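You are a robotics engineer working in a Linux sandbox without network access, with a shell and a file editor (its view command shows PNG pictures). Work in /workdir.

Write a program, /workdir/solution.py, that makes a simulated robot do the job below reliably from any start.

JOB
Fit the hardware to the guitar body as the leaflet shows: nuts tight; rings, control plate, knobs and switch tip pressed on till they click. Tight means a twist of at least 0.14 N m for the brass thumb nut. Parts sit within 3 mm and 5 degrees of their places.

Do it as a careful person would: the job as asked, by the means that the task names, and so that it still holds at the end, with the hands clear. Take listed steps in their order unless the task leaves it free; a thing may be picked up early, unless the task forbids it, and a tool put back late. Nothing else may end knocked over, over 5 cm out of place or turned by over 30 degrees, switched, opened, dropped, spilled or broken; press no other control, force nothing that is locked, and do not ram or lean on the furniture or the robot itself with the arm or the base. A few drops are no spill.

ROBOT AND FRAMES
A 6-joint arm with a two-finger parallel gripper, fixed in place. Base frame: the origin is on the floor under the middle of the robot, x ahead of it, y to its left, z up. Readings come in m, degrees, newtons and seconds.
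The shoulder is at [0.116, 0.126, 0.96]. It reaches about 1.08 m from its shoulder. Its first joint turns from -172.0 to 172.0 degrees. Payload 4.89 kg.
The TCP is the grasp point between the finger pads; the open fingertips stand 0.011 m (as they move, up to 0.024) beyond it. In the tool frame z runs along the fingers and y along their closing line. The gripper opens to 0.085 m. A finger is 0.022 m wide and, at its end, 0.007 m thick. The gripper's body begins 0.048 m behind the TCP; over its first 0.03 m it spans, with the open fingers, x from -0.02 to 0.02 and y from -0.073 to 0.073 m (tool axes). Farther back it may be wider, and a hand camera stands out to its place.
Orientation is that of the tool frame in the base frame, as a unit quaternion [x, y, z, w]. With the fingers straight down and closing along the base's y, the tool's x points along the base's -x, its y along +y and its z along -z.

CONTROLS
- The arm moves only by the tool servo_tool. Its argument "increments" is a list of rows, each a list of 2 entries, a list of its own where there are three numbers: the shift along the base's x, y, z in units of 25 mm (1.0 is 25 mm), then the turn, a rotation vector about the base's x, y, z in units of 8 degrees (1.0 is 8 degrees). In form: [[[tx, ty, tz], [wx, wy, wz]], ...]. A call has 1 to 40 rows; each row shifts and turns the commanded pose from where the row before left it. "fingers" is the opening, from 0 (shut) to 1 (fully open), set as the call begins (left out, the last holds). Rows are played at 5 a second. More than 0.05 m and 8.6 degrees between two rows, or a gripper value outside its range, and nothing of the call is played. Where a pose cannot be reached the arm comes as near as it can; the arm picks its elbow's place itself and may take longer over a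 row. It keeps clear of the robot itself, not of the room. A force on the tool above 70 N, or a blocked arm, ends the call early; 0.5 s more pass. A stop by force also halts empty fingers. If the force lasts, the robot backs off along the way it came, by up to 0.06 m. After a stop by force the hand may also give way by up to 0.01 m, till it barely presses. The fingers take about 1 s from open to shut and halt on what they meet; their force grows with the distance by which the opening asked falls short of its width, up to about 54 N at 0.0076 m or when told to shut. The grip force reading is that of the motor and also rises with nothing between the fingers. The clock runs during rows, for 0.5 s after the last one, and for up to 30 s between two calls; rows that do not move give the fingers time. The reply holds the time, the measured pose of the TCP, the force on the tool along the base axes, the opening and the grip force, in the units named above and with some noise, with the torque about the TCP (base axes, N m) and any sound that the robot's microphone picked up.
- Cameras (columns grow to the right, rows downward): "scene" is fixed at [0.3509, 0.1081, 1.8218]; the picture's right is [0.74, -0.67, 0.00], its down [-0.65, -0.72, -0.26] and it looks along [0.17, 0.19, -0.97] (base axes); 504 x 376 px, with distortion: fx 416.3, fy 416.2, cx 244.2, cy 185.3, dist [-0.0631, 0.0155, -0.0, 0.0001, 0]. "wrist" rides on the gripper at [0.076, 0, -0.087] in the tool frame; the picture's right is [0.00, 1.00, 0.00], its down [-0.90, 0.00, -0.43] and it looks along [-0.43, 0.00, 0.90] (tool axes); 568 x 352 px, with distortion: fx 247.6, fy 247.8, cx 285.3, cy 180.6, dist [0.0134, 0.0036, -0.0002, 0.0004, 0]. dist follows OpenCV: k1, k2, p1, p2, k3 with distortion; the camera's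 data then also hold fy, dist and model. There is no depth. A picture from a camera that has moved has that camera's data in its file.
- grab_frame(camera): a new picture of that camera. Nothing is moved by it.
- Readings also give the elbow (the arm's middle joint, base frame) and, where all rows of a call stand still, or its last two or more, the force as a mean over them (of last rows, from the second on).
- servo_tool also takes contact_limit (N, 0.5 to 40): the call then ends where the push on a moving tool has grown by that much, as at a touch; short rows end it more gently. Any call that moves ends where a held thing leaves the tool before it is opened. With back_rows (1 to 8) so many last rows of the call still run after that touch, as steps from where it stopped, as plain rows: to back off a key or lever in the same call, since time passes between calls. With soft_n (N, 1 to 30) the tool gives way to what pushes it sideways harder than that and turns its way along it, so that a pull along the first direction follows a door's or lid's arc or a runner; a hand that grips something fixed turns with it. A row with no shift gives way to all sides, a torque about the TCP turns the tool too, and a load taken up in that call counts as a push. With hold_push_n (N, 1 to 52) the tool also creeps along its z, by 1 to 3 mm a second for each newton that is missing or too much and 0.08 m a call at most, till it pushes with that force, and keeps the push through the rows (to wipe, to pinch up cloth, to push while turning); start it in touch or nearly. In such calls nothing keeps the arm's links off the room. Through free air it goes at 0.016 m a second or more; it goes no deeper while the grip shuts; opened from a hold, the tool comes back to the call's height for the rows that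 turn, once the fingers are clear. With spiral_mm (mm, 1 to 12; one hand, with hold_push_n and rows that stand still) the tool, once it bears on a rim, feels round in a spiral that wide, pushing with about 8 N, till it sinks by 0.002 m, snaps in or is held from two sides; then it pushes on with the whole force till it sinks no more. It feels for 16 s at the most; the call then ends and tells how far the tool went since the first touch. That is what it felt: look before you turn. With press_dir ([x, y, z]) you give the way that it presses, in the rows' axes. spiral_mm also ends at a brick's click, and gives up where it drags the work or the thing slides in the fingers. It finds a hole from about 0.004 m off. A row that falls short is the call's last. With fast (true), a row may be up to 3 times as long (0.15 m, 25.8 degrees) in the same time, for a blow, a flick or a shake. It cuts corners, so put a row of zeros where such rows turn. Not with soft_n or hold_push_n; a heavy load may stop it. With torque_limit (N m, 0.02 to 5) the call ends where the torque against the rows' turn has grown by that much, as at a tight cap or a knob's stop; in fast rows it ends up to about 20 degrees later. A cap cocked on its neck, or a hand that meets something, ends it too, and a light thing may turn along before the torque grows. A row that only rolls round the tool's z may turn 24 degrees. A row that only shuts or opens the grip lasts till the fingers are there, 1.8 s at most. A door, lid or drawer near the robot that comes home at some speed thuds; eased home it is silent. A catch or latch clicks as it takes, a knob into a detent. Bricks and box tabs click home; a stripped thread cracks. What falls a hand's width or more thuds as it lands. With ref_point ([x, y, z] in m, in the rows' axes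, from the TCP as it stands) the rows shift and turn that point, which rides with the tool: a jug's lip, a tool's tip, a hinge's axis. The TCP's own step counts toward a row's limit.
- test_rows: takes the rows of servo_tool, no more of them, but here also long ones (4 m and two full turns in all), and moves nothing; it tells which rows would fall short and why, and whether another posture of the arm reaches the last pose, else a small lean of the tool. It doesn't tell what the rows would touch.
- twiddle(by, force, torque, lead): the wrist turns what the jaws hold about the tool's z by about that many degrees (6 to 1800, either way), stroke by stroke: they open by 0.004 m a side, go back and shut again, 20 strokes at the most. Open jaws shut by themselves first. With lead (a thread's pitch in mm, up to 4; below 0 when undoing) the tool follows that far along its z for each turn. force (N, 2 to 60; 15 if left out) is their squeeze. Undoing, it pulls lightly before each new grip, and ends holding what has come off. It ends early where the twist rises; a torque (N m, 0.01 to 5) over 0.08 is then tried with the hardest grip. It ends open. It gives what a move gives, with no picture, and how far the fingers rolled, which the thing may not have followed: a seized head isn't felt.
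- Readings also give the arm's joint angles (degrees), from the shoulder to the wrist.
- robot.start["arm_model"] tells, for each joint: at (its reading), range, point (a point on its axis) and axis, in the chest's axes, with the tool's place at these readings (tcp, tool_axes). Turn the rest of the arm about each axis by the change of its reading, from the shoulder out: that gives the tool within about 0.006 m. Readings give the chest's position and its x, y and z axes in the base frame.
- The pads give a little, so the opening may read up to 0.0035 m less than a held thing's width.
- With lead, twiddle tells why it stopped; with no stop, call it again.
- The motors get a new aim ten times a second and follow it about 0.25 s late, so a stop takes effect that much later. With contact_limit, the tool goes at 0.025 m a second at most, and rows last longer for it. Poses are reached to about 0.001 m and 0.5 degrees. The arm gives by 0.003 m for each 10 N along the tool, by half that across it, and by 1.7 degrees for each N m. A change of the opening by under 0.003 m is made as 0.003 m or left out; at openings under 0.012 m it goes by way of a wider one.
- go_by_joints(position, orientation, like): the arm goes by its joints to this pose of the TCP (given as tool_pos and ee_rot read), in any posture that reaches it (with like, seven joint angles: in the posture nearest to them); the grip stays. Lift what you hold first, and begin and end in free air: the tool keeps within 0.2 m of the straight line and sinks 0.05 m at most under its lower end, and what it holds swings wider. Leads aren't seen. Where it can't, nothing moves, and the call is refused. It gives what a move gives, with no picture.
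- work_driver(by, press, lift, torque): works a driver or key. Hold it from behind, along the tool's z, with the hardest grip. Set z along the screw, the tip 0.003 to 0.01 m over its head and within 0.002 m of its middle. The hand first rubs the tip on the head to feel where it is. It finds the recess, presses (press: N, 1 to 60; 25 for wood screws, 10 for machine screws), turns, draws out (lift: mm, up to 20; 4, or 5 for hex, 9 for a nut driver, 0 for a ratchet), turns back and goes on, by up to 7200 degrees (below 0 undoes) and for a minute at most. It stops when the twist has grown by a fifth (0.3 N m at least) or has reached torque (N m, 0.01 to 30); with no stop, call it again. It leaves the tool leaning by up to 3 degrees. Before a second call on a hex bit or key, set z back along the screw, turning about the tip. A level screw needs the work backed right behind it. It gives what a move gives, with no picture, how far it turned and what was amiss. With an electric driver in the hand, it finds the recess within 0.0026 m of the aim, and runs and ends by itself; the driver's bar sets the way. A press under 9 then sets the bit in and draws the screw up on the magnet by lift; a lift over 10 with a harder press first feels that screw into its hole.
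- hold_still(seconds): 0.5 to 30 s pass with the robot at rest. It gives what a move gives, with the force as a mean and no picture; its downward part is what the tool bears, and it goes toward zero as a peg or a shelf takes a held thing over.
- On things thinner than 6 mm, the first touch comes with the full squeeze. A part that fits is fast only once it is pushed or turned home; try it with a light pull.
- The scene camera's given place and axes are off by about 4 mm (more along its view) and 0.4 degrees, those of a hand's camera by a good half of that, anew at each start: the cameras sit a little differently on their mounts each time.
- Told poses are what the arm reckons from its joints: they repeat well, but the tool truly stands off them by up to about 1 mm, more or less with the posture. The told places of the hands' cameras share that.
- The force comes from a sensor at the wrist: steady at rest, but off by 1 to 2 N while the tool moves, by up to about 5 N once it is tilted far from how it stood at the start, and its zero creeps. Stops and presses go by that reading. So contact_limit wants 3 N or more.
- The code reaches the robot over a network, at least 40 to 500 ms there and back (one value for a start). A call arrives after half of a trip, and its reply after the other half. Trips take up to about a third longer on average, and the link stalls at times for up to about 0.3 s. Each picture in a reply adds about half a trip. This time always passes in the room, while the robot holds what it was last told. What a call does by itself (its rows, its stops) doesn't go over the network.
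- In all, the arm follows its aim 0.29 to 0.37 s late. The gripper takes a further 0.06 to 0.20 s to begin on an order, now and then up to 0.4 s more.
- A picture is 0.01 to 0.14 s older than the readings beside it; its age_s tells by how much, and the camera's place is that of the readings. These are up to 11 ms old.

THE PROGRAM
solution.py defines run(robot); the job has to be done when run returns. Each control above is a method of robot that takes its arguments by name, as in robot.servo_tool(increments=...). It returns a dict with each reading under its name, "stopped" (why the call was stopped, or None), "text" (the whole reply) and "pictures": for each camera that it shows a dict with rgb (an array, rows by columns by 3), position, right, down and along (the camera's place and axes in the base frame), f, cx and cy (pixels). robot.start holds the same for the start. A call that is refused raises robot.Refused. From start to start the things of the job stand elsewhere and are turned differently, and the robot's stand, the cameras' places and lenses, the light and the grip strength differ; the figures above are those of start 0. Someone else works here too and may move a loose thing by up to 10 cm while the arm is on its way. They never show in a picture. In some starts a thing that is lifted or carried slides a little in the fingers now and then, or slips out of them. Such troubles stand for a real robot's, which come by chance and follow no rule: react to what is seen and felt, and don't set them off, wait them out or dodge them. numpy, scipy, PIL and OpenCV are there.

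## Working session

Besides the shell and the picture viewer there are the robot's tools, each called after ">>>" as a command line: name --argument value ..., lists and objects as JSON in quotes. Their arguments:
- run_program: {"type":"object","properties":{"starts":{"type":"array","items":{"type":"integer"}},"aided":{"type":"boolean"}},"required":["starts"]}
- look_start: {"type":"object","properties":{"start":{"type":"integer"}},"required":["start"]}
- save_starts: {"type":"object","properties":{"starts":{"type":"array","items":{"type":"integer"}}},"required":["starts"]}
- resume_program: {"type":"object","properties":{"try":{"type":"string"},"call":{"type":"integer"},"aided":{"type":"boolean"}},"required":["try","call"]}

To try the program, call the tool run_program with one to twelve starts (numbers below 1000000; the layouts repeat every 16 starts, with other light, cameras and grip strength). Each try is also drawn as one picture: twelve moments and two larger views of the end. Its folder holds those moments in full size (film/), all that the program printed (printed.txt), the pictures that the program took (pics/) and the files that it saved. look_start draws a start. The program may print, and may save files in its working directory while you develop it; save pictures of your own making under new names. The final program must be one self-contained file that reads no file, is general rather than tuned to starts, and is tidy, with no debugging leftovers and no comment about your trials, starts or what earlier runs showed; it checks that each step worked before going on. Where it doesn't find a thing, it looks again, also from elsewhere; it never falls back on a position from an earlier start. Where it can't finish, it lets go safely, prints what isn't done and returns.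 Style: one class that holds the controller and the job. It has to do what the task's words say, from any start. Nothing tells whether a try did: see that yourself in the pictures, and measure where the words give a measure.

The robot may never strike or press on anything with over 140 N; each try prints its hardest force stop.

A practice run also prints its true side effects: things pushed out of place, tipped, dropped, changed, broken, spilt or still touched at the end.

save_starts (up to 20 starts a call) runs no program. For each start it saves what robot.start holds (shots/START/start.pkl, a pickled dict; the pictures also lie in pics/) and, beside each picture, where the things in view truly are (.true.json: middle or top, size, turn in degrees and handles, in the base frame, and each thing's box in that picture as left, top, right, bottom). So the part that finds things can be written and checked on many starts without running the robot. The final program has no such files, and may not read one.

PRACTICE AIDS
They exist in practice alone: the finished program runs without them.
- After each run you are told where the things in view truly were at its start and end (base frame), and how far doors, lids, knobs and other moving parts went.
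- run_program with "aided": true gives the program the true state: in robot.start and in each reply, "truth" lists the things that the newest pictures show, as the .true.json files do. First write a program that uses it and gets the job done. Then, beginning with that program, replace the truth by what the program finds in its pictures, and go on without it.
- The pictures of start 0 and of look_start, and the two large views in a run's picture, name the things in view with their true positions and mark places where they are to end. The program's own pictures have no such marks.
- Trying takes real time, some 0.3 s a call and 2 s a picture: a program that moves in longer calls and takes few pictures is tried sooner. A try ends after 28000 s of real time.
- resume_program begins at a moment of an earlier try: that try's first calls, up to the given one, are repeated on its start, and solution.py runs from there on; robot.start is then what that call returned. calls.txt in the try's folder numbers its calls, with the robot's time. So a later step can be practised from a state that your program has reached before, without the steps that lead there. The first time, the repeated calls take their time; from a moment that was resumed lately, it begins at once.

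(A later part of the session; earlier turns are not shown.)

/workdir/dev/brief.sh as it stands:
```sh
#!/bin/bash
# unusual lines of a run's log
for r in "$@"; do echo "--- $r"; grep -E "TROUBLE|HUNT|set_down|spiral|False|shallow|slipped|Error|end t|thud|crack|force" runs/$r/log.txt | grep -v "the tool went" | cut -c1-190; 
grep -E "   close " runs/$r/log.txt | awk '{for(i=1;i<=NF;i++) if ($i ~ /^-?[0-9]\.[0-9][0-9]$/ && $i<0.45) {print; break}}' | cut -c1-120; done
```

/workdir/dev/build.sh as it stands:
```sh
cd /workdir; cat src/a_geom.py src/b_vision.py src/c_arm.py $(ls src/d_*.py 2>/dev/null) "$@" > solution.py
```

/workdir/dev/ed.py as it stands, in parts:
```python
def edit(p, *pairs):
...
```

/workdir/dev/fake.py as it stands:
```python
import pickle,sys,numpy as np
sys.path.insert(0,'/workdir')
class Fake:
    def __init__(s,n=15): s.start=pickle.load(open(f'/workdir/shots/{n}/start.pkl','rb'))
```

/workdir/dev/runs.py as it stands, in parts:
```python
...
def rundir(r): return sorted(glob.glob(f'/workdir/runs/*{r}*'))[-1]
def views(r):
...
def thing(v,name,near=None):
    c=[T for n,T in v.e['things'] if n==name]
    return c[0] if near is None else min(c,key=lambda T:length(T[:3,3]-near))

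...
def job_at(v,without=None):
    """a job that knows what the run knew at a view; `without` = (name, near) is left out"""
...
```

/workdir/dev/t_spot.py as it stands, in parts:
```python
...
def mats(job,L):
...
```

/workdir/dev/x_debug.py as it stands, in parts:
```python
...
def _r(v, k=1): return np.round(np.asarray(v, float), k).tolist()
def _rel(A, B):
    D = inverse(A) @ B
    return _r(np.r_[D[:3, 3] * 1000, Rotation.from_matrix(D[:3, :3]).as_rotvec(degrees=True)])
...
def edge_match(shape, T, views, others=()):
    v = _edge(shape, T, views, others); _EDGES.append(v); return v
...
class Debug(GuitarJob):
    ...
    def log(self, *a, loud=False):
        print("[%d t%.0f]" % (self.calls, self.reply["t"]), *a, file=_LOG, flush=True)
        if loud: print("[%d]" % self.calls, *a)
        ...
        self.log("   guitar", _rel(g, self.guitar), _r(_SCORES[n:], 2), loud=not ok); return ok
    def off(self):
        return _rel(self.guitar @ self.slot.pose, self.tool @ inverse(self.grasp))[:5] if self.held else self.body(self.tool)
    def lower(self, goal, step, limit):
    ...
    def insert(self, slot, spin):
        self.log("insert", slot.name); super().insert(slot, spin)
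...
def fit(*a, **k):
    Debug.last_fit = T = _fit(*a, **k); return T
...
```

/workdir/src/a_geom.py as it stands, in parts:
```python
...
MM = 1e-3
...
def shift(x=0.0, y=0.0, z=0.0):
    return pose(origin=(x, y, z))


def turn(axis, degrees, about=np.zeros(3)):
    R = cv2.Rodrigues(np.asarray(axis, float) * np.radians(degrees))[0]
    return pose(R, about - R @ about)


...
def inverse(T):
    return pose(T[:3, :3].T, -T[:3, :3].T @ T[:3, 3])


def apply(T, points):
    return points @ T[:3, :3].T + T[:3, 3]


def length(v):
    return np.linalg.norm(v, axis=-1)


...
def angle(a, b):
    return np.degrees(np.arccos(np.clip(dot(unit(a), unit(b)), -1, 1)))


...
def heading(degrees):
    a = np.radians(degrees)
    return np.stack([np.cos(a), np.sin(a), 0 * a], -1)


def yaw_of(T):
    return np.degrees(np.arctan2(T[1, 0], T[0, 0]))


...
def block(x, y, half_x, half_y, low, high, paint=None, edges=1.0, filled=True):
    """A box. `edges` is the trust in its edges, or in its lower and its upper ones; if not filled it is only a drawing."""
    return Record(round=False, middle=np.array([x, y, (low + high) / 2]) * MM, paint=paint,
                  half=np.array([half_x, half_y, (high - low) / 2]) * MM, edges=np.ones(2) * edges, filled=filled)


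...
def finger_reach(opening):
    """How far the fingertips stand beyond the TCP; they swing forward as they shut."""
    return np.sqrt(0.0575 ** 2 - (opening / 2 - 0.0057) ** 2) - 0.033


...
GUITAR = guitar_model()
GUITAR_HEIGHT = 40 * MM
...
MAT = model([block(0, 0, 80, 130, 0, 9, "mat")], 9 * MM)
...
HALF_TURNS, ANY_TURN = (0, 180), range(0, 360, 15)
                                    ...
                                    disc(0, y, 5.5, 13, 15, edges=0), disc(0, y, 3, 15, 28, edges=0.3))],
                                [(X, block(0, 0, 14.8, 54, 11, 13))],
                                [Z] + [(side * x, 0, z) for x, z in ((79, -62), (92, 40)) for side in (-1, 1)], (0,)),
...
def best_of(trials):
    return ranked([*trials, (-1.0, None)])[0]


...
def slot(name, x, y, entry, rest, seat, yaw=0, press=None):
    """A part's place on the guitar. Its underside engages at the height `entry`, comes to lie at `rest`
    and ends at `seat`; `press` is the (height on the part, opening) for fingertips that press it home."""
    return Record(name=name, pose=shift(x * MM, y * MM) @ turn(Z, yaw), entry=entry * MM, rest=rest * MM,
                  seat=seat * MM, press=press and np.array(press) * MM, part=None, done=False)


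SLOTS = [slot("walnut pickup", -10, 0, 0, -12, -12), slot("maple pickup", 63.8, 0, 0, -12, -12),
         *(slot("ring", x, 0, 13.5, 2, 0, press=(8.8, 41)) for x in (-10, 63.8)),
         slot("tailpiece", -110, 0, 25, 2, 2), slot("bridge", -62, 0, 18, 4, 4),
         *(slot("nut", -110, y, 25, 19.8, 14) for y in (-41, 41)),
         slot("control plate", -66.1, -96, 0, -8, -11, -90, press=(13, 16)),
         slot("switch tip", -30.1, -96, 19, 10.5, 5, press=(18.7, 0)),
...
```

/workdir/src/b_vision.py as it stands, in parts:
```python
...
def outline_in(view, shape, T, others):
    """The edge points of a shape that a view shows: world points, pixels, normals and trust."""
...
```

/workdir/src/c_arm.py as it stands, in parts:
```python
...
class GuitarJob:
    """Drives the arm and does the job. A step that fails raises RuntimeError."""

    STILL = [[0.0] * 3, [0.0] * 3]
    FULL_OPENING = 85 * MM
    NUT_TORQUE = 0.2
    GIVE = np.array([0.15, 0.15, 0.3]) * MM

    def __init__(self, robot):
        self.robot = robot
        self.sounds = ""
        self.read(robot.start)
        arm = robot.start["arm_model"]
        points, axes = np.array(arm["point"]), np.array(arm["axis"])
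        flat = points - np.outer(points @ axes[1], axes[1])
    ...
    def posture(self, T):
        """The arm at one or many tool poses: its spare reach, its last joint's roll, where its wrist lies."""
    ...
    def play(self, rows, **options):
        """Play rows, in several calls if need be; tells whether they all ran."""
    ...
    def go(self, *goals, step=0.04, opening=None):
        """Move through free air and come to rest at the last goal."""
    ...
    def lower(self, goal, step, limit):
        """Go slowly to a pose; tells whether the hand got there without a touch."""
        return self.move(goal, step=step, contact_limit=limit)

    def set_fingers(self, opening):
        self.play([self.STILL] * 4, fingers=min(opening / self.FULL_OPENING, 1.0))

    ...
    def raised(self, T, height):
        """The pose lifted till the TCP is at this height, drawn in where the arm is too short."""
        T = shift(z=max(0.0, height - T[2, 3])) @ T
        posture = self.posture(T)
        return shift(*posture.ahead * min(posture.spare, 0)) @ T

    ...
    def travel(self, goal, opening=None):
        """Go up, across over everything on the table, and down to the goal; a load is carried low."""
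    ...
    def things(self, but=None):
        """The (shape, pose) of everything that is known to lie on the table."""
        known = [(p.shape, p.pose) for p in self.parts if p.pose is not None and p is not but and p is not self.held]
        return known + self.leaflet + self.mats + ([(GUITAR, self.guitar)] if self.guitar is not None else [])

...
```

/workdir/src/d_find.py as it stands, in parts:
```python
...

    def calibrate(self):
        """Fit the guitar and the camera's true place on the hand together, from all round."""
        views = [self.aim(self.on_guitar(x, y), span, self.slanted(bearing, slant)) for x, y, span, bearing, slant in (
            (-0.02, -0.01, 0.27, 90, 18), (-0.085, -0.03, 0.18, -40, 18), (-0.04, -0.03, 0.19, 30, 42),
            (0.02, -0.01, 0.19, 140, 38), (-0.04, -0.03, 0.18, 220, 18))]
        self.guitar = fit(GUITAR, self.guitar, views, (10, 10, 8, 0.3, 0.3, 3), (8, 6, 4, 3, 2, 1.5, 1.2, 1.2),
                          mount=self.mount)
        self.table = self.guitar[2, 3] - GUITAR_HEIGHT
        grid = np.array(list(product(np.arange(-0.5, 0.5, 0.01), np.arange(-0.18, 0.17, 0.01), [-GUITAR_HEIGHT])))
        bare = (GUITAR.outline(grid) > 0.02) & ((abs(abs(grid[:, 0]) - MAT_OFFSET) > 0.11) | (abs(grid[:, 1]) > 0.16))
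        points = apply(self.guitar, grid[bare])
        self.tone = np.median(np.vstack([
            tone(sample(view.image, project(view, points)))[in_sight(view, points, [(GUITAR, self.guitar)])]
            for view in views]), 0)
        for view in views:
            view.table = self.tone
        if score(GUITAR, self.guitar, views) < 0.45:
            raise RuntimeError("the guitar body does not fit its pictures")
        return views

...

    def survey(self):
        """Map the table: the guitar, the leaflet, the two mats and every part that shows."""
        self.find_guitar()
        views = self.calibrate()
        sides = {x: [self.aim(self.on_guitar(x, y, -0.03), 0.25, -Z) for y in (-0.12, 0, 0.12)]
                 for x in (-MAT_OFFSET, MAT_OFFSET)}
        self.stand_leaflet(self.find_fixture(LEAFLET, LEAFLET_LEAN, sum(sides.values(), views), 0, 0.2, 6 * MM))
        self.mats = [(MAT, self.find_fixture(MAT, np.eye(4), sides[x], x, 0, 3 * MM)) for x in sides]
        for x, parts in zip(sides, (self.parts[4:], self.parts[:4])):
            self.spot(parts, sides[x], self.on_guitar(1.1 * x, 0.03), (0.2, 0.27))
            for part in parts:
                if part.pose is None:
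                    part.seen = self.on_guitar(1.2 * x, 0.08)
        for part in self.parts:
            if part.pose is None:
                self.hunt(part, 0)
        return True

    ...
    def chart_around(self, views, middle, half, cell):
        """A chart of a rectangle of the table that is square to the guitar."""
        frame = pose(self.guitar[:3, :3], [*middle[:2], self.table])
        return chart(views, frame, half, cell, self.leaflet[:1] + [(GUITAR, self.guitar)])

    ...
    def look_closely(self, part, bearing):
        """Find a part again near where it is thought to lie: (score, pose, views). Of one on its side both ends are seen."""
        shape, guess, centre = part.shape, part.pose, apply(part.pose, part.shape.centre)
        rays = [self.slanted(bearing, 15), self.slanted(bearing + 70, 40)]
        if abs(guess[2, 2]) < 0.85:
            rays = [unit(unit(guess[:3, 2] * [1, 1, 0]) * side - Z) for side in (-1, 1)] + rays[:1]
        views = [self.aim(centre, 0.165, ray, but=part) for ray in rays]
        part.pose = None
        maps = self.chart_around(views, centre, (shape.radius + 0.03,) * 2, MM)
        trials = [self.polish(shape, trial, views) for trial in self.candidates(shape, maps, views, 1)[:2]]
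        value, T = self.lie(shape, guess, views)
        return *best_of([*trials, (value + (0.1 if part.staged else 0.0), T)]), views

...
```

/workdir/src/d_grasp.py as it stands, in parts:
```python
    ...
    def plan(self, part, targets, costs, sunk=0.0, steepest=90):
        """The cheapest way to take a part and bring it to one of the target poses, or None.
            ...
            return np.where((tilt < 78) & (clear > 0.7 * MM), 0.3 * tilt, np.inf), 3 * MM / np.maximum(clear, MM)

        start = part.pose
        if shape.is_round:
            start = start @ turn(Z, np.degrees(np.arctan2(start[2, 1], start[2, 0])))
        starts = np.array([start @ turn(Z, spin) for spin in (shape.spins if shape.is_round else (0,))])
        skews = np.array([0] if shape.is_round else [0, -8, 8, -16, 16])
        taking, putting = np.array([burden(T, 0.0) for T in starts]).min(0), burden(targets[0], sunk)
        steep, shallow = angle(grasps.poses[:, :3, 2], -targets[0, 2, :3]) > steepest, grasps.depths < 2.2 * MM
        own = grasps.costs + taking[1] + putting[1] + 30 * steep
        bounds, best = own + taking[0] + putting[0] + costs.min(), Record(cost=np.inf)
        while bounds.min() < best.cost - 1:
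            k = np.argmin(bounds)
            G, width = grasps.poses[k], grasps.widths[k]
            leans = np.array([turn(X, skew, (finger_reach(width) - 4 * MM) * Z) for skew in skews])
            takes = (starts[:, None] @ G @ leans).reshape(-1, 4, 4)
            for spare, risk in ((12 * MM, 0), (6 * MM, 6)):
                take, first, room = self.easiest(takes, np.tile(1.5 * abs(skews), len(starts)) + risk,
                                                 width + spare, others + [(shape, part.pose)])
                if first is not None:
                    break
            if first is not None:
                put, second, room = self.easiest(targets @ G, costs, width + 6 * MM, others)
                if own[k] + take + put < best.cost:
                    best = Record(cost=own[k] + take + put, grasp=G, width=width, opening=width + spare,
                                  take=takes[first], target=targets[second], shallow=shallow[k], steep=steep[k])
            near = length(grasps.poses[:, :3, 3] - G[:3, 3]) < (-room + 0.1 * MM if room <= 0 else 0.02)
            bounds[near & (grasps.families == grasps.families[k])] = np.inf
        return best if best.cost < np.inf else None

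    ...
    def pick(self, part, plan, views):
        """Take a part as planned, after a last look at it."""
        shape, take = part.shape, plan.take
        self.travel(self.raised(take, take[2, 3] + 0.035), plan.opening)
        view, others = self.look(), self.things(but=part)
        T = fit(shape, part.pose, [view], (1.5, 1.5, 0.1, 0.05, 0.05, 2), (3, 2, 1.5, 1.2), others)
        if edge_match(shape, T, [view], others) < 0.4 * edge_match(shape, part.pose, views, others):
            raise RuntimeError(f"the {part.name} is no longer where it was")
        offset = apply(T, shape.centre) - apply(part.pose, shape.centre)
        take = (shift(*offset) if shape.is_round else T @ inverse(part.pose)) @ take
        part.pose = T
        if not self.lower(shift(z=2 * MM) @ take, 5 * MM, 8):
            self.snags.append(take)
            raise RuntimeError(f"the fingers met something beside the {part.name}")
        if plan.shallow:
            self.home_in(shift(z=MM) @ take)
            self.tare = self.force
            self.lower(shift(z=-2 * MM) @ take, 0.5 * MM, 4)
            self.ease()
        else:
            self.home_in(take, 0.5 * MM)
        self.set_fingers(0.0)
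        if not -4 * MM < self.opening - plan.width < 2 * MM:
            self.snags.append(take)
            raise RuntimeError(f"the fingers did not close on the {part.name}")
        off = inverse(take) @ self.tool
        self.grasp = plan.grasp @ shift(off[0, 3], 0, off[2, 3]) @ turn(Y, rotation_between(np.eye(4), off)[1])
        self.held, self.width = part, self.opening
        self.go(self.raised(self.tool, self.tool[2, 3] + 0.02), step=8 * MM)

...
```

```bash
cd /workdir && sed -n '/fill control plate/,$p' runs/018_start5/log.txt | cut -c1-210 | head -60
```

```text
[438 t1189] ==== fill control plate
[442 t1197]    close control plate 0.69 [0.37, 0.72, 0.764] t0 2
[446 t1209]    close control plate 0.71 [0.37, 0.72, 0.764] t0 2
[446 t1209] pick contro [0.37, 0.72, 0.764] t0 c10 w30+12 tilt 0/0 tip [0.0, 0.0, 9.5] 
[449 t1221]    lower [-312.4, 17.5, 37.3] -> [-311.7, 18.9, 3.8] free F [0.6, 0.4, 0.7]
[456 t1230]    picked w30.0 edges [0.75, 0.68] moved [0.3, 0.1, -0.0] off [0.3, 0.0, -0.2, 0.0, -0.3, 0.0]
[456 t1230] insert control plate
[458 t1236]    inhand [-0.2, -0.8, 0.1] [0.0, -0.3, 0.3] [0.7, 0.7, 0.66, 0.62, 0.68, 0.57, 0.36, 0.19] w30.0
[458 t1236]    guitar [0.4, -0.2, 0.0, 0.0, 0.0, 0.2] [0.52]
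[460 t1238]    inhand [-0.0, 0.0, 0.1] [0.0, -0.1, 0.0] [0.72, 0.73, 0.73, 0.73, 0.68, 0.65, 0.32, 0.23] w30.0
[460 t1238]    guitar [0.1, -0.1, 0.0, 0.0, 0.0, 0.0] [0.41]
[467 t1248]    lower [0.6, 0.6, 2.1, 0.2, -0.3] -> [0.9, 0.3, -0.4, -0.3, -0.4] touch F [-0.2, -0.1, 0.6]
[468 t1254]    reply stopped in row 5: it sank and bears again, or is held from two sides; the commanded pose is now the measured o {'the tool went since the first touch': [0.0006, 0.0026, -0.0101]} tcp [-66.7,
[468 t1254]    push {'hold_push_n': 12, 'spiral_mm': 2, 'press_dir': [0, 0, -1]} [-1.9, -0.9, -10.1, 0.2, 0.4] F [-0.1, -0.5, 7.4]
[475 t1268]    guitar [0.1, 0.2, -0.0, 0.0, 0.0, 0.0] [0.54]
[475 t1268] inspect control plate True 0.79 [0.0, -0.5, -9.8, 0.1, -0.5, 0.0]
[483 t1283]    lower [-66.0, -95.7, 48.3] -> [-66.2, -95.7, 27.3] touch F [0.3, 0.1, 1.0]
[484 t1286]    push {'hold_push_n': 25} [-65.8, -95.4, 26.7] F [-2.5, -2.4, 23.0]
[486 t1290]    reply None {'heard': 'snap'} tcp [-65.9, -95.6, 25.6] w14.9 F [-4.9, -4.0, 38.3]
[486 t1290]    push {'hold_push_n': 40} [-65.9, -95.6, 25.6] F [-5.8, -4.7, 39.6]
[488 t1293]    reply stopped in row 3: the held thing left the tool; the commanded pose is now the measured one {} tcp [-65.7, -95.6, 26.1] w14.3 F [3.1, 1.4, 10.8]
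[490 t1296] done snap cpu 14
[490 t1296] ==== fill switch tip
[496 t1312]    close switch tip 0.53 [0.236, 0.715, 0.746] t90 3
[496 t1312] pick switch [0.236, 0.715, 0.746] t90 c44 w12+6 tilt 16/5 tip [-0.3, 0.0, 8.7] shallow
[499 t1328]    lower [-409.8, -80.8, 23.8] -> [-411.9, -78.3, -8.9] free F [-0.5, 0.4, 0.3]
[505 t1336]    lower [-410.1, -79.0, -9.4] -> [-410.3, -80.2, -12.7] free F [0.4, 0.2, 0.5]
[507 t1340]    picked w11.6 edges [0.54, 0.51] moved [0.0, 0.2, -0.1] off [-0.5, 0.0, 1.5, 0.0, -0.0, 0.0]
[507 t1340] set_down [-380.6, -78.0, -25.0] [1.0, 0.0, 0.0]
[509 t1346]    inhand [0.4, -0.5, 0.1] [-0.0, 0.0, 0.0] [0.59, 0.59, 0.59, 0.14, 0.63, 0.61, 0.44, 0.5] w11.6
[511 t1350]    lower [-350.1, 19.5, -18.5, 90.6, -52.9] -> [-349.9, 18.5, -25.8, 90.3, -52.4] touch F [-0.1, 0.6, -0.3]
[513 t1354] staged snap cpu 7
[513 t1354] ==== fill switch tip
[519 t1368]    close switch tip 0.45 [0.239, 0.695, 0.746] t90 3
[519 t1368] TROUBLE no way to grasp the switch tip
[521 t1378] ==== fill switch tip
[527 t1393]    close switch tip 0.52 [0.239, 0.695, 0.746] t90 3
[527 t1393] TROUBLE no way to grasp the switch tip
[529 t1404] ==== fill switch tip
[535 t1419]    close switch tip 0.53 [0.239, 0.695, 0.746] t90 3
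[535 t1419] TROUBLE no way to grasp the switch tip
[537 t1430] ==== fill switch tip
[543 t1449]    close switch tip 0.55 [0.239, 0.695, 0.746] t90 3
[543 t1449] TROUBLE no way to grasp the switch tip
[545 t1460] ==== fill switch tip
[551 t1475]    close switch tip 0.56 [0.239, 0.695, 0.746] t90 3
[551 t1475] TROUBLE no way to grasp the switch tip
[553 t1486] ==== fill switch tip
[559 t1501]    close switch tip 0.55 [0.239, 0.695, 0.746] t90 3
[559 t1501] TROUBLE no way to grasp the switch tip
[561 t1510] ==== fill switch tip
[567 t1525]    close switch tip 0.55 [0.239, 0.695, 0.746] t90 3
[567 t1525] TROUBLE no way to grasp the switch tip
[569 t1536] ==== fill switch tip
[575 t1551]    close switch tip 0.52 [0.239, 0.695, 0.746] t90 3
[575 t1551] TROUBLE no way to grasp the switch tip
[577 t1562] ==== fill switch tip
[583 t1580]    close switch tip 0.52 [0.239, 0.695, 0.746] t90 3
[583 t1580] TROUBLE no way to grasp the switch tip
[585 t1591] ==== fill switch tip
```

```bash
cd /workdir && sed -n '/fill control plate/,/fill switch/p' runs/018_start11/log.txt | cut -c1-210 | grep -v "==== " | head -80; dev/brief.sh 018_start3 018_start9
```

```text
[357 t1002]    close control plate 0.73 [0.434, 0.64, 0.765] t0 2
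[357 t1002] pick contro [0.434, 0.64, 0.765] t0 c10 w30+12 tilt 0/0 tip [0.0, 0.0, 9.5] 
[360 t1013]    lower [-311.0, -41.8, 37.2] -> [-309.5, -41.8, 4.1] free F [0.1, -0.2, 0.2]
[366 t1021]    picked w5.9 edges [0.74, 0.72] moved [0.4, -0.2, 0.0] off 
[366 t1021] TROUBLE the fingers did not close on the control plate
[372 t1033]    close control plate 0.73 [0.435, 0.64, 0.765] t0 2
[372 t1033] pick contro [0.435, 0.64, 0.765] t0 c22 w30+12 tilt 0/0 tip [0.0, -27.0, 9.5] 
[375 t1046]    lower [-337.9, -42.4, 36.7] -> [-337.1, -42.2, 4.0] free F [-0.0, 0.3, 0.4]
[381 t1054]    picked w5.9 edges [0.71, 0.72] moved [0.2, -0.4, 0.0] off 
[381 t1054] TROUBLE the fingers did not close on the control plate
[388 t1068]    close control plate 0.73 [0.436, 0.641, 0.765] t0 2
[388 t1068] pick contro [0.436, 0.641, 0.765] t0 c22 w30+12 tilt 0/0 tip [0.0, 27.0, 9.5] 
[391 t1081]    lower [-284.5, -40.4, 36.8] -> [-283.0, -39.0, 3.8] free F [-0.1, -0.2, 1.0]
[393 t1084]    picked w4.0 edges [0.74, 0.72] moved [0.3, -0.5, 0.0] off 
[393 t1084] TROUBLE the fingers did not close on the control plate
[400 t1098]    close control plate 0.68 [0.436, 0.642, 0.765] t0 2
[400 t1098] pick contro [0.436, 0.642, 0.765] t0 c30 w30+12 tilt 0/0 tip [0.0, 0.0, 9.5] 
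[403 t1111]    lower [-310.0, -38.8, 36.3] -> [-310.3, -38.9, 4.0] free F [0.1, -0.1, 0.2]
[409 t1119]    picked w5.9 edges [0.74, 0.67] moved [0.4, 0.5, 0.0] off 
[409 t1119] TROUBLE the fingers did not close on the control plate
[416 t1131]    close control plate 0.73 [0.436, 0.642, 0.765] t0 2
[416 t1131] pick contro [0.436, 0.642, 0.765] t0 c42 w30+12 tilt 0/0 tip [0.0, -27.0, 9.5] 
[419 t1144]    lower [-337.2, -40.4, 37.0] -> [-337.2, -39.3, 3.9] free F [-0.3, 0.3, 0.4]
[421 t1148]    picked w5.9 edges [0.72, 0.71] moved [0.1, 1.0, 0.0] off 
[421 t1148] TROUBLE the fingers did not close on the control plate
[428 t1160]    close control plate 0.73 [0.436, 0.642, 0.765] t0 2
[428 t1160] pick contro [0.436, 0.642, 0.765] t0 c42 w30+12 tilt 0/0 tip [0.0, 27.0, 9.5] 
[431 t1173]    lower [-281.1, -39.8, 36.6] -> [-284.5, -37.5, 3.9] free F [0.4, 0.6, 0.4]
[433 t1176]    picked w4.0 edges [0.76, 0.71] moved [0.0, 0.6, 0.0] off 
[433 t1176] TROUBLE the fingers did not close on the control plate
[440 t1188]    close control plate 0.73 [0.436, 0.643, 0.765] t0 2
[440 t1188] pick contro [0.436, 0.643, 0.765] t0 c50 w30+12 tilt 0/0 tip [0.0, 0.0, 9.5] 
[443 t1204]    lower [-309.9, -39.1, 36.8] -> [-311.3, -38.1, 3.5] free F [0.1, 0.4, 0.8]
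[446 t1209]    picked w5.9 edges [0.73, 0.72] moved [0.1, 0.4, 0.0] off 
[446 t1209] TROUBLE the fingers did not close on the control plate
[453 t1220]    close control plate 0.71 [0.437, 0.643, 0.765] t0 2
[453 t1220] pick contro [0.437, 0.643, 0.765] t0 c62 w30+12 tilt 0/0 tip [0.0, -27.0, 9.5] 
[456 t1237]    lower [-336.9, -39.5, 36.5] -> [-337.6, -37.9, 4.8] free F [-0.0, -0.1, 1.3]
[458 t1240]    picked w5.9 edges [0.72, 0.69] moved [-0.0, 0.7, 0.0] off 
[458 t1240] TROUBLE the fingers did not close on the control plate
[465 t1252]    close control plate 0.73 [0.435, 0.641, 0.765] t0 2
[465 t1252] pick contro [0.435, 0.641, 0.765] t0 c62 w30+12 tilt 0/0 tip [0.0, 27.0, 9.5] 
[468 t1266]    lower [-283.1, -44.3, 37.2] -> [-284.1, -43.6, 4.2] free F [0.2, 0.0, 0.6]
[474 t1274]    picked w4.0 edges [0.77, 0.71] moved [0.2, 0.5, 0.0] off 
[474 t1274] TROUBLE the fingers did not close on the control plate
[481 t1286]    close control plate 0.73 [0.436, 0.642, 0.765] t0 2
[481 t1286] pick contro [0.436, 0.642, 0.765] t0 c64 w30+12 tilt 22/15 tip [0.0, -0.1, 12.2] 
[484 t1300]    lower [-316.7, -33.7, 37.6] -> [-316.0, -33.4, 5.0] free F [0.7, -0.6, 0.8]
[486 t1303]    picked w5.9 edges [0.74, 0.72] moved [0.0, -0.6, -0.0] off 
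[486 t1303] TROUBLE the fingers did not close on the control plate
[492 t1316]    close control plate 0.69 [0.433, 0.638, 0.765] t0 2
[492 t1316] pick contro [0.433, 0.638, 0.765] t0 c69 w30+12 tilt 25/25 tip [0.0, -40.6, 13.9] 
[495 t1330]    lower [-361.4, -45.3, 38.6] -> [-360.6, -45.8, 6.3] free F [0.5, -1.1, 1.0]
[502 t1339]    picked w30.0 edges [0.78, 0.68] moved [0.4, -0.7, -0.0] off [-0.4, 0.0, 0.3, 0.0, -0.1, 0.0]
[502 t1339] insert control plate
[504 t1343]    inhand [1.2, 0.3, 0.1] [-0.0, 0.7, 0.0] [0.7, 0.61, 0.52, 0.4, 0.34, 0.36, 0.13, 0.22] w30.0
[504 t1343]    guitar [-0.8, -0.1, -0.0, -0.0, -0.0, 0.0] [0.48]
[506 t1345]    inhand [0.1, 0.0, -0.2] [-0.0, -0.1, -0.0] [0.72, 0.72, 0.72, 0.72, 0.35, 0.36, 0.23, 0.28] w30.0
[506 t1345]    guitar [-0.2, 0.2, -0.0, -0.0, -0.0, 0.0] [0.43]
[513 t1356]    lower [-0.4, 0.3, 2.4, -0.1, 0.4] -> [-0.1, 0.2, -10.0, 0.3, 0.2] free F [2.9, -1.6, 3.3]
[520 t1370]    guitar [0.6, -0.3, -0.0, -0.0, 0.0, -0.2] [0.44]
[520 t1370] inspect control plate True 0.69 [0.0, -0.3, -9.9, 0.1, -0.5, 0.1]
[524 t1380]    lower [-66.1, -96.0, 48.2] -> [-66.2, -96.2, 25.8] free F [-0.6, 0.2, 2.7]
[525 t1382]    reply None {'heard': 'snap'} tcp [-65.9, -96.0, 24.2] w13.9 F [-4.6, -3.0, 21.7]
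[525 t1382]    push {'hold_push_n': 25} [-65.9, -96.0, 24.2] F [-5.3, -3.3, 21.2]
[530 t1389]    reply stopped in row 3: the held thing left the tool; the commanded pose is now the measured one {} tcp [-66.6, -96.7, 40.4] w16.8 F [0.5, -0.2, 0.1]
[531 t1391] done snap cpu 10
--- 018_start3
[514 t1297] end t1297 cpu 80
--- 018_start9
[31 t86] HUNT walnut pickup 0
[77 t212]    push {'hold_push_n': 12, 'spiral_mm': 2, 'press_dir': [0, 0, -1]} [-2.3, -0.2, -11.7, -1.4, 0.1] F [-0.4, 0.1, 7.4]
[103 t278]    push {'hold_push_n': 12, 'spiral_mm': 2, 'press_dir': [0, 0, -1]} [1.1, -2.7, -10.4, -0.0, 0.2] F [-0.5, 0.4, 7.6]
[317 t818] set_down [-244.0, 2.0, -31.0] [0.0, 0.0, 1.0]
[398 t1101]    push {'hold_push_n': 12, 'spiral_mm': 2, 'press_dir': [0, 0, -1]} [0.9, -2.2, -9.8, -0.5, 0.1] F [-2.4, 0.0, 7.2]
[438 t1182] set_down [-336.0, -66.0, -31.0] [0.0, 0.0, 1.0]
[467 t1240]    push {'hold_push_n': 12, 'spiral_mm': 2, 'press_dir': [0, 0, -1]} [-0.0, 0.9, 2.8, 0.1, -0.1] F [-0.6, -0.8, 7.3]
[511 t1309]    push {'hold_push_n': 12, 'spiral_mm': 2, 'press_dir': [0, 0, -1]} [-1.2, 0.4, 6.4, -0.2, -0.4] F [1.1, -2.0, 3.9]
[538 t1354] HUNT knob 0
[586 t1449] end t1449 cpu 135
[31 t86]    close walnut pickup 0.06 [0.713, 0.4, 0.793] t0 3
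[534 t1346]    close knob 0.26 [0.286, 0.764, 0.748] t0 2
[538 t1354]    close knob 0.06 [0.314, 0.784, 0.748] t0 2
```

```bash
cd /workdir && for r in 017_start0 017_start1 018_start3 018_start5 018_start9 018_start11; do echo $r $(grep calibrated runs/$r/log.txt | cut -d' ' -f4-); grep -E "inspect (walnut|maple|ring|tail|bridge)" runs/$r/log.txt | sed -E 's/.*inspect (\w+).*\[(.*)\]/\1 \2/' | awk '{printf "%s %s  ", $1,$4}'; echo; grep -E "snap'\}" runs/$r/log.txt | sed -E 's/.*tcp \[[^,]*, [^,]*, ([^]]*)\].*/\1/' | tr '\n' ' '; echo;  grep -A4 -E "insert (walnut|maple|tailp|bridge)" runs/$r/log.txt >/dev/null; grep -E "lower \[[^]]*,[^]]*,[^]]*,[^]]*,[^]]*\] ->" runs/$r/log.txt | sed -E 's/.*-> \[[^,]*, [^,]*, ([^,]*),.*\] (free|touch).*/\1/' | tr '\n' ' '; echo; done; cat dev/runs.py
```

```text
017_start0 [0.5486, 0.3362, 0.7798] -37.5 score 0.52 mount [0.1, -3.1, 1.3, 0.1, -0.3, 0.3]
walnut -10.9,  maple -11.0,  ring 2.3,  ring 2.2,  tailpiece 2.1,  bridge 4.3,  walnut -11.6,  maple -11.2,  ring 0.3,  ring 0.3,  tailpiece 1.5,  bridge 3.8,  
32.2 32.1 26.5 47.3 44.7 44.6 
-11.9 -11.5 1.9 2.0 1.9 4.4 19.6 19.9 -9.7 -23.3 -29.9 10.2 5.6 15.1 
017_start1 [0.5894, 0.4976, 0.7797] -47.8 score 0.57 mount [2.0, -0.8, -2.6, 0.1, -0.1, -0.2]
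walnut -11.6,  maple -12.2,  ring 1.7,  ring 1.6,  tailpiece 1.8,  bridge 4.3,  walnut -11.3,  maple -11.9,  ring 0.7,  ring 0.7,  tailpiece 1.8,  bridge 4.2,  
30.7 30.4 25.6 46.1 30.5 43.7 
-11.4 -11.5 1.5 1.5 2.2 4.1 19.7 19.9 -1.8 -30.4 9.6 15.9 5.7 
018_start3 [0.6667, 0.5013, 0.7801] -44.9 score 0.62 mount [1.1, 1.3, 3.6, 0.0, 0.3, 0.1]
walnut -11.8,  maple -11.7,  ring 1.7,  ring 1.9,  tailpiece 1.7,  bridge 4.0,  walnut -11.3,  maple -11.2,  ring 0.6,  ring 0.5,  tailpiece 1.7,  bridge 4.1,  
30.8 31.0 25.7 46.4 44.1 44.1 
-12.0 -12.1 1.6 1.6 1.9 3.9 19.8 19.9 -9.1 9.9 5.4 5.4 
018_start5 [0.58, 0.4878, 0.7799] -45.1 score 0.62 mount [-1.7, -0.6, -0.5, -0.1, -0.3, 0.1]
walnut -11.3,  maple -12.0,  ring 1.7,  ring 1.7,  tailpiece 1.5,  bridge 3.9,  
30.9 31.1 25.6 
-12.0 -12.0 1.6 1.8 1.8 8.6 4.5 19.7 19.9 -0.4 -25.8 
018_start9 [0.6177, 0.5235, 0.7799] -45.1 score 0.58 mount [1.9, -1.0, 2.9, -0.1, 0.2, 0.1]
walnut -11.3,  maple -12.1,  ring 1.8,  ring 1.7,  tailpiece 1.8,  bridge 4.1,  walnut -11.5,  maple -11.8,  ring 0.7,  ring 0.6,  tailpiece 1.8,  bridge 4.2,  
30.6 30.9 25.6 28.7 30.5 44.0 
-0.1 -10.0 2.8 1.7 2.6 4.2 20.1 -30.5 19.8 -1.6 -32.7 17.7 18.6 5.5 
018_start11 [0.6858, 0.453, 0.7813] -45.0 score 0.59 mount [-0.5, 1.8, 1.0, 0.0, -0.0, 0.2]
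walnut -11.8,  maple -12.5,  ring 1.3,  ring 1.4,  tailpiece 0.9,  bridge 4.0,  walnut -10.6,  maple -11.2,  ring 1.1,  ring 1.2,  tailpiece 1.8,  bridge 4.5,  
29.4 29.5 24.2 44.8 42.4 42.3 
-12.0 -11.6 1.3 1.5 1.9 4.1 24.7 25.1 -10.0 17.1 5.6 16.1 
import sys,pickle,glob,os; sys.path[:0]=['/workdir/dev','/workdir']
from lib import *
from solution import *
ALL=dict(SHAPES,guitar=GUITAR,mat=MAT,leaflet=LEAFLET)
def rundir(r): return sorted(glob.glob(f'/workdir/runs/*{r}*'))[-1]
def views(r):
    d=rundir(r); out={e['call']:e for e in pickle.load(open(d+'/views.pkl','rb'))}
    class D(dict):
        def __missing__(s,k):
            e=out[k]; told,f,m,lens=e['cam']
            p=dict(rgb=cv2.imdecode(e['jpg'],1),right=told[:3,0],down=told[:3,1],along=told[:3,2],position=told[:3,3],f=f[0],fy=f[1],cx=m[0],cy=m[1],dist=lens)
            v=make_view(p); v.pose=e['pose']; v.table=e['tone']; v.hand=[(bulk(hand_solids(e['opening'])),e['tool'])]
            v.e=e; v.p=p; v.things=[(ALL[n],T) for n,T in e['things'] if T is not None]; s[k]=v; return v
    D.calls=sorted(out); D.info=out; return D()
def show(v,centre,items=(),size=70,scale=5,gain=1.0,text=None,others=()):
    u=project(v,np.array(centre)[None])[0]; M=np.array([[scale,0,size*scale/2-u[0]*scale],[0,scale,size*scale/2-u[1]*scale]])
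    im=cv2.warpAffine(v.p['rgb'],M,(int(size*scale),int(size*scale)),flags=cv2.INTER_CUBIC); im=np.ascontiguousarray(np.clip(im[...,::-1]*gain,0,255).astype(np.uint8))
    for S,T in items:
        for q in outline_in(v,S,T,others)[1]: cv2.circle(im,tuple(np.round(M@[*q,1]).astype(int)),1,(0,255,0),-1)
    if text is not None: cv2.putText(im,str(text),(3,14),0,.5,(0,255,255),1)
    return im
def thing(v,name,near=None):
    c=[T for n,T in v.e['things'] if n==name]
    return c[0] if near is None else min(c,key=lambda T:length(T[:3,3]-near))

from fake import Fake
def job_at(v,without=None):
    """a job that knows what the run knew at a view; `without` = (name, near) is left out"""
    job=GuitarJob(Fake()); job.tone=v.e['tone']; job.mats=[]
    skip=thing(v,*without) if without and any(n==without[0] for n,_ in v.e['things']) else None
    for n,T in v.e['things']:
        if n=='guitar': job.guitar=T; job.table=T[2,3]-.04
        elif n=='mat': job.mats.append((MAT,T))
        elif n=='leaflet': job.stand_leaflet(T)
        elif T is not skip: [p for p in job.parts if p.name==n and p.pose is None][0].pose=T
    return job
def locates(r):
    """groups of calls that belong to one close look: (name, centre, calls)"""
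    import re
    V=views(r); out=[]
    for l in open(rundir(r)+'/log.txt'):
        m=re.match(r"\[(\d+) t\d+\]    cand ([a-z ]+) \['(\S+) \[([^\]]*)\] t(\d+)",l)
        if m:
            c=int(m[1]); calls=[]
            while c in V.info and 'locate' in V.info[c]['why'][-3:] and 'hunt' not in V.info[c]['why'] and len(calls)<3: calls.insert(0,c); c-=2
            if calls: out.append((m[2],np.array(eval(m[4])),calls,float(m[3]),int(m[5])))
    return V,out
```

```bash
cd /workdir && for r in 017_start1 018_start9; do grep -B2 -A2 -E "spiral_mm" runs/$r/log.txt | grep -v guitar | grep -v "^--" | sed -E 's/stopped in row 5: //; s/; the commanded pose is now the measured o//' | cut -c1-200; done; sed -n 1,3p runs/018_start5/calls.txt; sed -n '245,248p;306,308p' runs/018_start5/calls.txt | cut -c1-250
```

```text
[352 t1001]    lower [-0.1, 0.5, 1.7, -0.2, -0.2] -> [-0.0, 0.8, -1.8, -0.2, -0.2] touch F [0.7, -0.4, 0.3]
[353 t1020]    reply None {'the tool went since the first touch': [-0.0017, -0.0024, -0.0001]} tcp [-63.5, -99.3, 23.3] w29.9 F [0.1, -0.6, 7.0]
[353 t1020]    push {'hold_push_n': 12, 'spiral_mm': 2, 'press_dir': [0, 0, -1]} [2.2, 1.8, -10.0, 0.1, 0.3] F [0.4, -0.2, 7.3]
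[362 t1034] inspect control plate True 0.76 [0.5, -0.9, -9.6, 0.1, -0.9, 0.9]
[469 t1241]    lower [-0.3, 0.8, 19.0, -0.0, -0.0] -> [-0.8, 1.0, 15.9, -0.1, 0.1] touch F [-0.8, 0.4, 0.9]
[470 t1244]    reply it sank and bears again, or is held from two sides {'the tool went since the first touch': [-0.0005, -0.0001, -0.0113], 'heard': 'snap'} tcp [-101.8, -95.6, 30.5] w17.7 F [-2.5, 0
[470 t1244]    push {'hold_push_n': 12, 'spiral_mm': 2, 'press_dir': [0, 0, -1]} [-0.8, 0.5, 4.7, 0.1, 0.1] F [-2.1, 0.2, 7.5]
[479 t1261] inspect knob True 0.76 [0.2, -0.4, 4.8, -1.0, -0.2, -0.0]
[76 t208]    lower [0.1, 0.3, 1.9, 0.4, 0.3] -> [0.2, 0.2, -0.1, 0.5, 0.1] touch F [-0.4, 0.3, 1.6]
[77 t212]    reply it sank and bears again, or is held from two sides {'the tool went since the first touch': [-0.0014, 0.001, -0.0121]} tcp [-1.9, -0.6, 20.7] w69.9 F [-0.4, -0.4, 5.0]
[77 t212]    push {'hold_push_n': 12, 'spiral_mm': 2, 'press_dir': [0, 0, -1]} [-2.3, -0.2, -11.7, -1.4, 0.1] F [-0.4, 0.1, 7.4]
[84 t224] inspect walnut pickup True 0.73 [0.2, 0.4, -11.3, -0.3, -0.8, 0.3]
[102 t260]    lower [0.1, -0.2, 2.1, 0.0, -0.0] -> [0.2, -0.9, -10.0, -0.2, 0.0] touch F [0.2, 0.2, 0.9]
[103 t278]    reply None {'the tool went since the first touch': [-0.0008, -0.0022, -0.0004]} tcp [65.6, -2.3, 20.2] w69.9 F [-0.8, 0.2, 5.8]
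[103 t278]    push {'hold_push_n': 12, 'spiral_mm': 2, 'press_dir': [0, 0, -1]} [1.1, -2.7, -10.4, -0.0, 0.2] F [-0.5, 0.4, 7.6]
[112 t292] inspect maple pickup True 0.65 [0.5, 0.0, -12.1, 0.1, 0.0, 1.0]
[397 t1098]    lower [0.5, -0.9, 2.4, 0.2, 0.0] -> [0.7, -1.3, -1.6, 0.1, -0.0] touch F [-0.5, 1.1, 0.7]
[398 t1101]    reply it sank and bears again, or is held from two sides {'the tool went since the first touch': [-0.0005, -0.0001, -0.0078]} tcp [-66.2, -96.8, 23.4] w30.0 F [-2.2, 0.2, 6.6]
[398 t1101]    push {'hold_push_n': 12, 'spiral_mm': 2, 'press_dir': [0, 0, -1]} [0.9, -2.2, -9.8, -0.5, 0.1] F [-2.4, 0.0, 7.2]
[405 t1116] inspect control plate True 0.74 [0.1, 0.2, -9.5, 0.1, -0.8, -0.5]
[466 t1235]    lower [0.5, -0.3, 21.6, -0.0, -0.1] -> [0.7, -0.5, 17.7, -0.0, -0.1] touch F [-0.0, 0.3, 0.9]
[467 t1240]    reply it sank and bears again, or is held from two sides {'the tool went since the first touch': [0.0003, 0.0014, -0.015], 'heard': 'snap'} tcp [-30.4, -97.0, 28.7] w11.6 F [-0.1, -0.9,
[467 t1240]    push {'hold_push_n': 12, 'spiral_mm': 2, 'press_dir': [0, 0, -1]} [-0.0, 0.9, 2.8, 0.1, -0.1] F [-0.6, -0.8, 7.3]
[476 t1254] inspect switch tip True 0.56 [0.3, -0.2, 4.0, -0.2, -0.4, 0.0]
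[510 t1305]    lower [-0.4, 0.8, 18.6, -0.1, 0.2] -> [-0.5, 0.8, 18.6, -0.1, 0.5] touch F [1.5, -0.4, -1.7]
[511 t1309]    reply it sank and bears again, or is held from two sides {'the tool went since the first touch': [-0.0015, 0.0002, -0.0122], 'heard': 'snap'} tcp [-103.3, -95.9, 30.5] w17.5 F [-2.3, 1.
[511 t1309]    push {'hold_push_n': 12, 'spiral_mm': 2, 'press_dir': [0, 0, -1]} [-1.2, 0.4, 6.4, -0.2, -0.4] F [1.1, -2.0, 3.9]
[520 t1323] inspect knob True 0.75 [0.2, -0.3, 4.4, -1.2, -0.3, -0.0]
1 1.1 s servo_tool
2 4.8 s servo_tool
3 5.0 s grab_frame
245 525.6 s servo_tool
246 527.3 s servo_tool
247 529.5 s servo_tool
248 531.3 s servo_tool
306 657.5 s servo_tool
307 659.4 s servo_tool
308 661.2 s servo_tool
```

```bash
cd /workdir && cat dev/ed.py && python - <<'E'
import sys; sys.path.insert(0,'dev')
from ed import edit
edit('src/a_geom.py',
 ("[(X, block(0, 0, 14.8, 54, 11, 13))],","[(X, block(0, 0, 14.8, 54, 9.5, 13))],"),
 ('slot("control plate", -66.1, -96, 0, -8, -11, -90','slot("control plate", -66.1, -96, 0, -6, -11, -90'))
edit('src/c_arm.py',
 ("    NUT_TORQUE = 0.2\n","    SQUEEZE = 7.5 * MM\n    NUT_TORQUE = 0.2\n"))
edit('src/d_find.py',
 ("""    def calibrate(self):
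""","""    def feel_top(self):
        \"\"\"The height of the guitar's top, as the shut fingertips feel it.\"\"\"
        touch = self.guitar @ shift(-0.02, -0.06, finger_reach(0.0)) @ turn(Y, 180)
        poses = np.array([touch @ turn(Z, spin) for spin in ANY_TURN])
        touch = poses[np.argmin(abs(self.posture(poses).roll - self.posture(self.tool).roll))]
        self.travel(shift(z=8 * MM) @ touch, 0.0)
        self.set_fingers(0.0)
        self.tare = self.force
        missed = self.lower(shift(z=-6 * MM) @ touch, MM, 3)
        self.play([self.STILL] * 3)
        height = self.tool[2, 3] - finger_reach(0.0)
        self.go(self.raised(self.tool, height + 0.05), step=0.01)
        if missed or abs(height - self.guitar[2, 3]) > 5 * MM:
            raise RuntimeError("the guitar's top is not where it seemed")
        return height

    def calibrate(self):
"""),
 ("""        self.table = self.guitar[2, 3] - GUITAR_HEIGHT
        grid""","""        self.table = self.guitar[2, 3] - GUITAR_HEIGHT
        felt = shift(z=self.feel_top() - self.guitar[2, 3]) @ self.guitar
        self.guitar = fit(GUITAR, felt, views, (3, 3, 0.01, 0.1, 0.1, 1), (3, 2, 1.5, 1.2, 1.2), mount=self.mount)
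        self.table = self.guitar[2, 3] - GUITAR_HEIGHT
        grid"""),
 ("""    def survey(self):
""","""    def sight_mats(self, views):
        \"\"\"Correct the places of the mats, which slide easily, and of the parts on them.\"\"\"
        others = [thing for thing in self.things() if thing[0] is not MAT]
        for k, (_, before) in enumerate(self.mats):
            if sum(len(outline_in(view, MAT, before, others)[0]) for view in views) < 40:
                continue
            trials = []
            for step in (0 * X, *(far * MM * side for far in (9, 20) for side in heading(np.arange(8) * 45))):
                T = fit(MAT, shift(*step) @ before, views, (3, 3, 0.01, 0.01, 0.01, 1.5), (6, 4, 3, 2, 1.5), others)
                trials.append((edge_match(MAT, T, views, others) - 5 * length(T[:3, 3] - before[:3, 3]), T))
                if trials[0][0] > 0.4:
                    break
            self.mats[k] = MAT, best_of(trials)[1]
            for part in self.parts:
                if part.pose is not None and (abs(apply(inverse(before), part.seen)[:2]) < MAT.high[:2]).all():
                    part.pose = self.mats[k][1] @ inverse(before) @ part.pose

    def survey(self):
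"""),
 ("""        part.pose = None
        maps = self.chart_around(views, centre""","""        part.pose = None
        self.sight_mats(views)
        maps = self.chart_around(views, centre"""))
edit('src/d_grasp.py',
 ("""        steep, shallow = angle(grasps.poses[:, :3, 2], -targets[0, 2, :3]) > steepest, grasps.depths < 2.2 * MM
""","""        steep = angle(grasps.poses[:, :3, 2], -targets[0, 2, :3]) > steepest
"""),
 ("""                    best = Record(cost=own[k] + take + put, grasp=G, width=width, opening=width + spare,
                                  take=takes[first], target=targets[second], shallow=shallow[k], steep=steep[k])
""","""                    depth = grasps.depths[k] - abs(np.radians(skews[first % len(skews)])) * width / 2
                    best = Record(cost=own[k] + take + put, grasp=G, width=width, opening=width + spare,
                                  take=takes[first], target=targets[second], shallow=depth < 2.5 * MM, steep=steep[k])
"""),
 ("""        self.set_fingers(0.0)
        if not -4 * MM""","""        self.set_fingers(max(plan.width - self.SQUEEZE, 0.0))
        if not -3.6 * MM"""))
E
bash dev/build.sh && cat > dev/t7.py <<'E'
import sys,time; sys.path.insert(0,'/workdir/dev')
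from runs import *
import re
for r in sys.argv[1:]:
    V=views(r); mats=None
    for l in open(rundir(r)+'/log.txt'):
        m=re.match(r"\[(\d+) t\d+\]    close ([a-z ]+) \S+ .* (\d)$",l)
        if not m: continue
        c=int(m[1]); calls=[k for k in V.calls if k<=c][-int(m[3]):]
        vs=[V[k] for k in calls]; job=job_at(vs[0])
        for p in job.parts:
            if p.pose is not None: p.seen=apply(p.pose,p.shape.centre)
        if mats is None: first=list(job.mats)
        else: job.mats=mats
        t=time.time(); job.sight_mats(vs); mats=job.mats
        others=[t_ for t_ in job.things() if t_[0] is not MAT]
        print(r,c,m[2][:6],' | '.join("%3d %.2f %s %.1f"%(sum(len(outline_in(v,MAT,T,others)[0]) for v in vs),edge_match(MAT,T,vs,others),np.round((inverse(F)@T)[:2,3]*1e3,1),yaw_of(inverse(F)@T)) for (_,T),(_,F) in zip(mats,first)),"%.2fs"%(time.time()-t))
E
python dev/t7.py 018_start5 018_start9 | awk 'NR<24 || NR>30'
```

```text
def edit(p, *pairs):
    p='/workdir/'+p; s=open(p).read()
    for a,b in pairs:
        if isinstance(a,tuple):
            i=s.index(a[0]); j=s.index(a[1],i) if a[1] else len(s); s=s[:i]+b+s[j:]
        else:
            assert a in s, a
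            s=s.replace(a,b)
    open(p,'w').write(s)
018_start5 29 walnut   0 0.00 [0. 0.] 0.0 |  78 0.62 [-0.7 -0.2] 0.1 0.04s
018_start5 56 maple    0 0.00 [0. 0.] 0.0 |  85 0.57 [-0.3 -0.6] -0.0 0.04s
018_start5 88 ring   0 0.00 [0. 0.] 0.0 | 134 0.63 [-0.2 -0.3] 0.3 0.05s
018_start5 136 ring   0 0.00 [0. 0.] 0.0 | 191 0.63 [-0.1 -0. ] -0.0 0.06s
018_start5 183 tailpi 101 0.58 [-1.3 -1.5] -0.1 |   0 0.00 [-0.1 -0. ] -0.0 0.04s
018_start5 210 bridge 112 0.63 [-0.1 -1.8] 0.0 |   0 0.00 [-0.1 -0. ] -0.0 0.04s
018_start5 223 bridge 113 0.63 [ 1.6 -1.8] 0.1 |   0 0.00 [-0.1 -0. ] -0.0 0.05s
018_start5 237 bridge 114 0.65 [ 1.9 -1.9] 0.1 |   0 0.00 [-0.1 -0. ] -0.0 0.05s
018_start5 252 bridge 112 0.65 [ 3.2 -1.7] 0.2 |   0 0.00 [-0.1 -0. ] -0.0 0.04s
018_start5 266 bridge 109 0.67 [ 3.  -1.5] 0.2 |   0 0.00 [-0.1 -0. ] -0.0 0.04s
018_start5 286 bridge 107 0.62 [17.   1.3] 0.5 |   0 0.00 [-0.1 -0. ] -0.0 0.55s
018_start5 317 bridge  73 0.78 [16.   2.5] 0.2 |  18 0.31 [-0.1 -0. ] -0.0 0.05s
018_start5 347 nut 110 0.64 [16.2  2.8] 0.3 |   0 0.00 [-0.1 -0. ] -0.0 0.05s
018_start5 392 nut  57 0.60 [15.7  2.3] 0.5 |   0 0.00 [-0.1 -0. ] -0.0 0.04s
018_start5 442 contro 141 0.47 [16.   2.6] 0.4 |   0 0.00 [-0.1 -0. ] -0.0 0.06s
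018_start5 446 contro 153 0.48 [15.7  1.7] 0.4 |   0 0.00 [-0.1 -0. ] -0.0 0.06s
018_start5 496 switch 229 0.62 [17.   2.7] 0.3 |   0 0.00 [-0.1 -0. ] -0.0 0.09s
018_start5 519 switch 214 0.49 [17.   2.8] 0.4 |   0 0.00 [-0.1 -0. ] -0.0 0.08s
018_start5 527 switch 179 0.58 [17.3  2.8] 0.3 |   0 0.00 [-0.1 -0. ] -0.0 0.08s
018_start5 535 switch 178 0.58 [17.1  3.1] 0.3 |   0 0.00 [-0.1 -0. ] -0.0 0.07s
018_start5 543 switch 186 0.56 [17.1  2.8] 0.4 |   0 0.00 [-0.1 -0. ] -0.0 0.08s
018_start5 551 switch 179 0.56 [17.1  2.7] 0.3 |   0 0.00 [-0.1 -0. ] -0.0 0.07s
018_start5 559 switch 179 0.56 [17.1  2.9] 0.3 |   0 0.00 [-0.1 -0. ] -0.0 0.08s
018_start9 31 walnut   2 0.13 [0. 0.] -0.0 | 168 0.57 [ 0.7 -0.4] -0.2 0.15s
018_start9 55 walnut   0 0.00 [0. 0.] -0.0 |  93 0.60 [-0.2 -0.7] 0.1 0.07s
018_start9 88 maple    0 0.00 [0. 0.] -0.0 |  92 0.50 [ 0.6 -1.1] 0.1 0.04s
018_start9 116 ring   0 0.00 [0. 0.] -0.0 | 150 0.55 [0.4 0. ] -0.1 0.06s
018_start9 164 ring   0 0.00 [0. 0.] -0.0 | 170 0.51 [0.7 0.3] -0.2 0.07s
018_start9 204 tailpi  91 0.59 [-0.3 -0.8] -0.2 |   0 0.00 [0.7 0.3] -0.2 0.05s
018_start9 231 bridge 105 0.57 [ 0.8 -0.8] 0.0 |   0 0.00 [0.7 0.3] -0.2 0.05s
018_start9 258 nut 101 0.77 [-0.2 -0.4] -0.2 |   0 0.00 [0.7 0.3] -0.2 0.05s
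018_start9 308 nut  70 0.66 [-0.5 -0.6] -0.2 |   0 0.00 [0.7 0.3] -0.2 0.04s
018_start9 327 nut 133 0.64 [ 0.  -0.7] -0.2 |   0 0.00 [0.7 0.3] -0.2 0.05s
018_start9 377 contro 145 0.57 [ 0.9 -0.5] -0.2 |   0 0.00 [0.7 0.3] -0.2 0.05s
018_start9 428 switch 209 0.61 [ 0.7 -0.9] -0.2 |   0 0.00 [0.7 0.3] -0.2 0.08s
018_start9 448 switch 147 0.59 [ 0.7 -0.3] -0.1 |   0 0.00 [0.7 0.3] -0.2 0.06s
018_start9 489 knob  99 0.79 [ 0.2 -0. ] -0.2 |   0 0.00 [0.7 0.3] -0.2 0.05s
018_start9 534 knob 129 0.62 [ 1.1 -0.4] -0.2 |   0 0.00 [0.7 0.3] -0.2 0.05s
018_start9 538 knob 112 0.64 [ 1.2 -0.2] -0.2 |   0 0.00 [0.7 0.3] -0.2 0.05s
018_start9 546 knob  63 0.65 [ 0.9 -0.9] -0.2 |   0 0.00 [0.7 0.3] -0.2 0.04s
```

```bash
cd /workdir && python - <<'E'
import sys; sys.path.insert(0,'dev')
from ed import edit
edit('dev/x_debug.py',("    def survey(self):\n","    def feel_top(self):\n        h = super().feel_top(); self.log('felt', '%.1f' % ((h - self.guitar[2, 3]) * 1e3), _r(self.guitar[2, 3], 4), _rel(np.eye(4), self.mount.pose)); return h\n    def survey(self):\n"),
("    def off(self):\n","    slot = SLOTS[0]\n    def off(self):\n"))
E
bash dev/build.sh dev/x_debug.py && python -c "import solution"
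```

```text
(no output)
```

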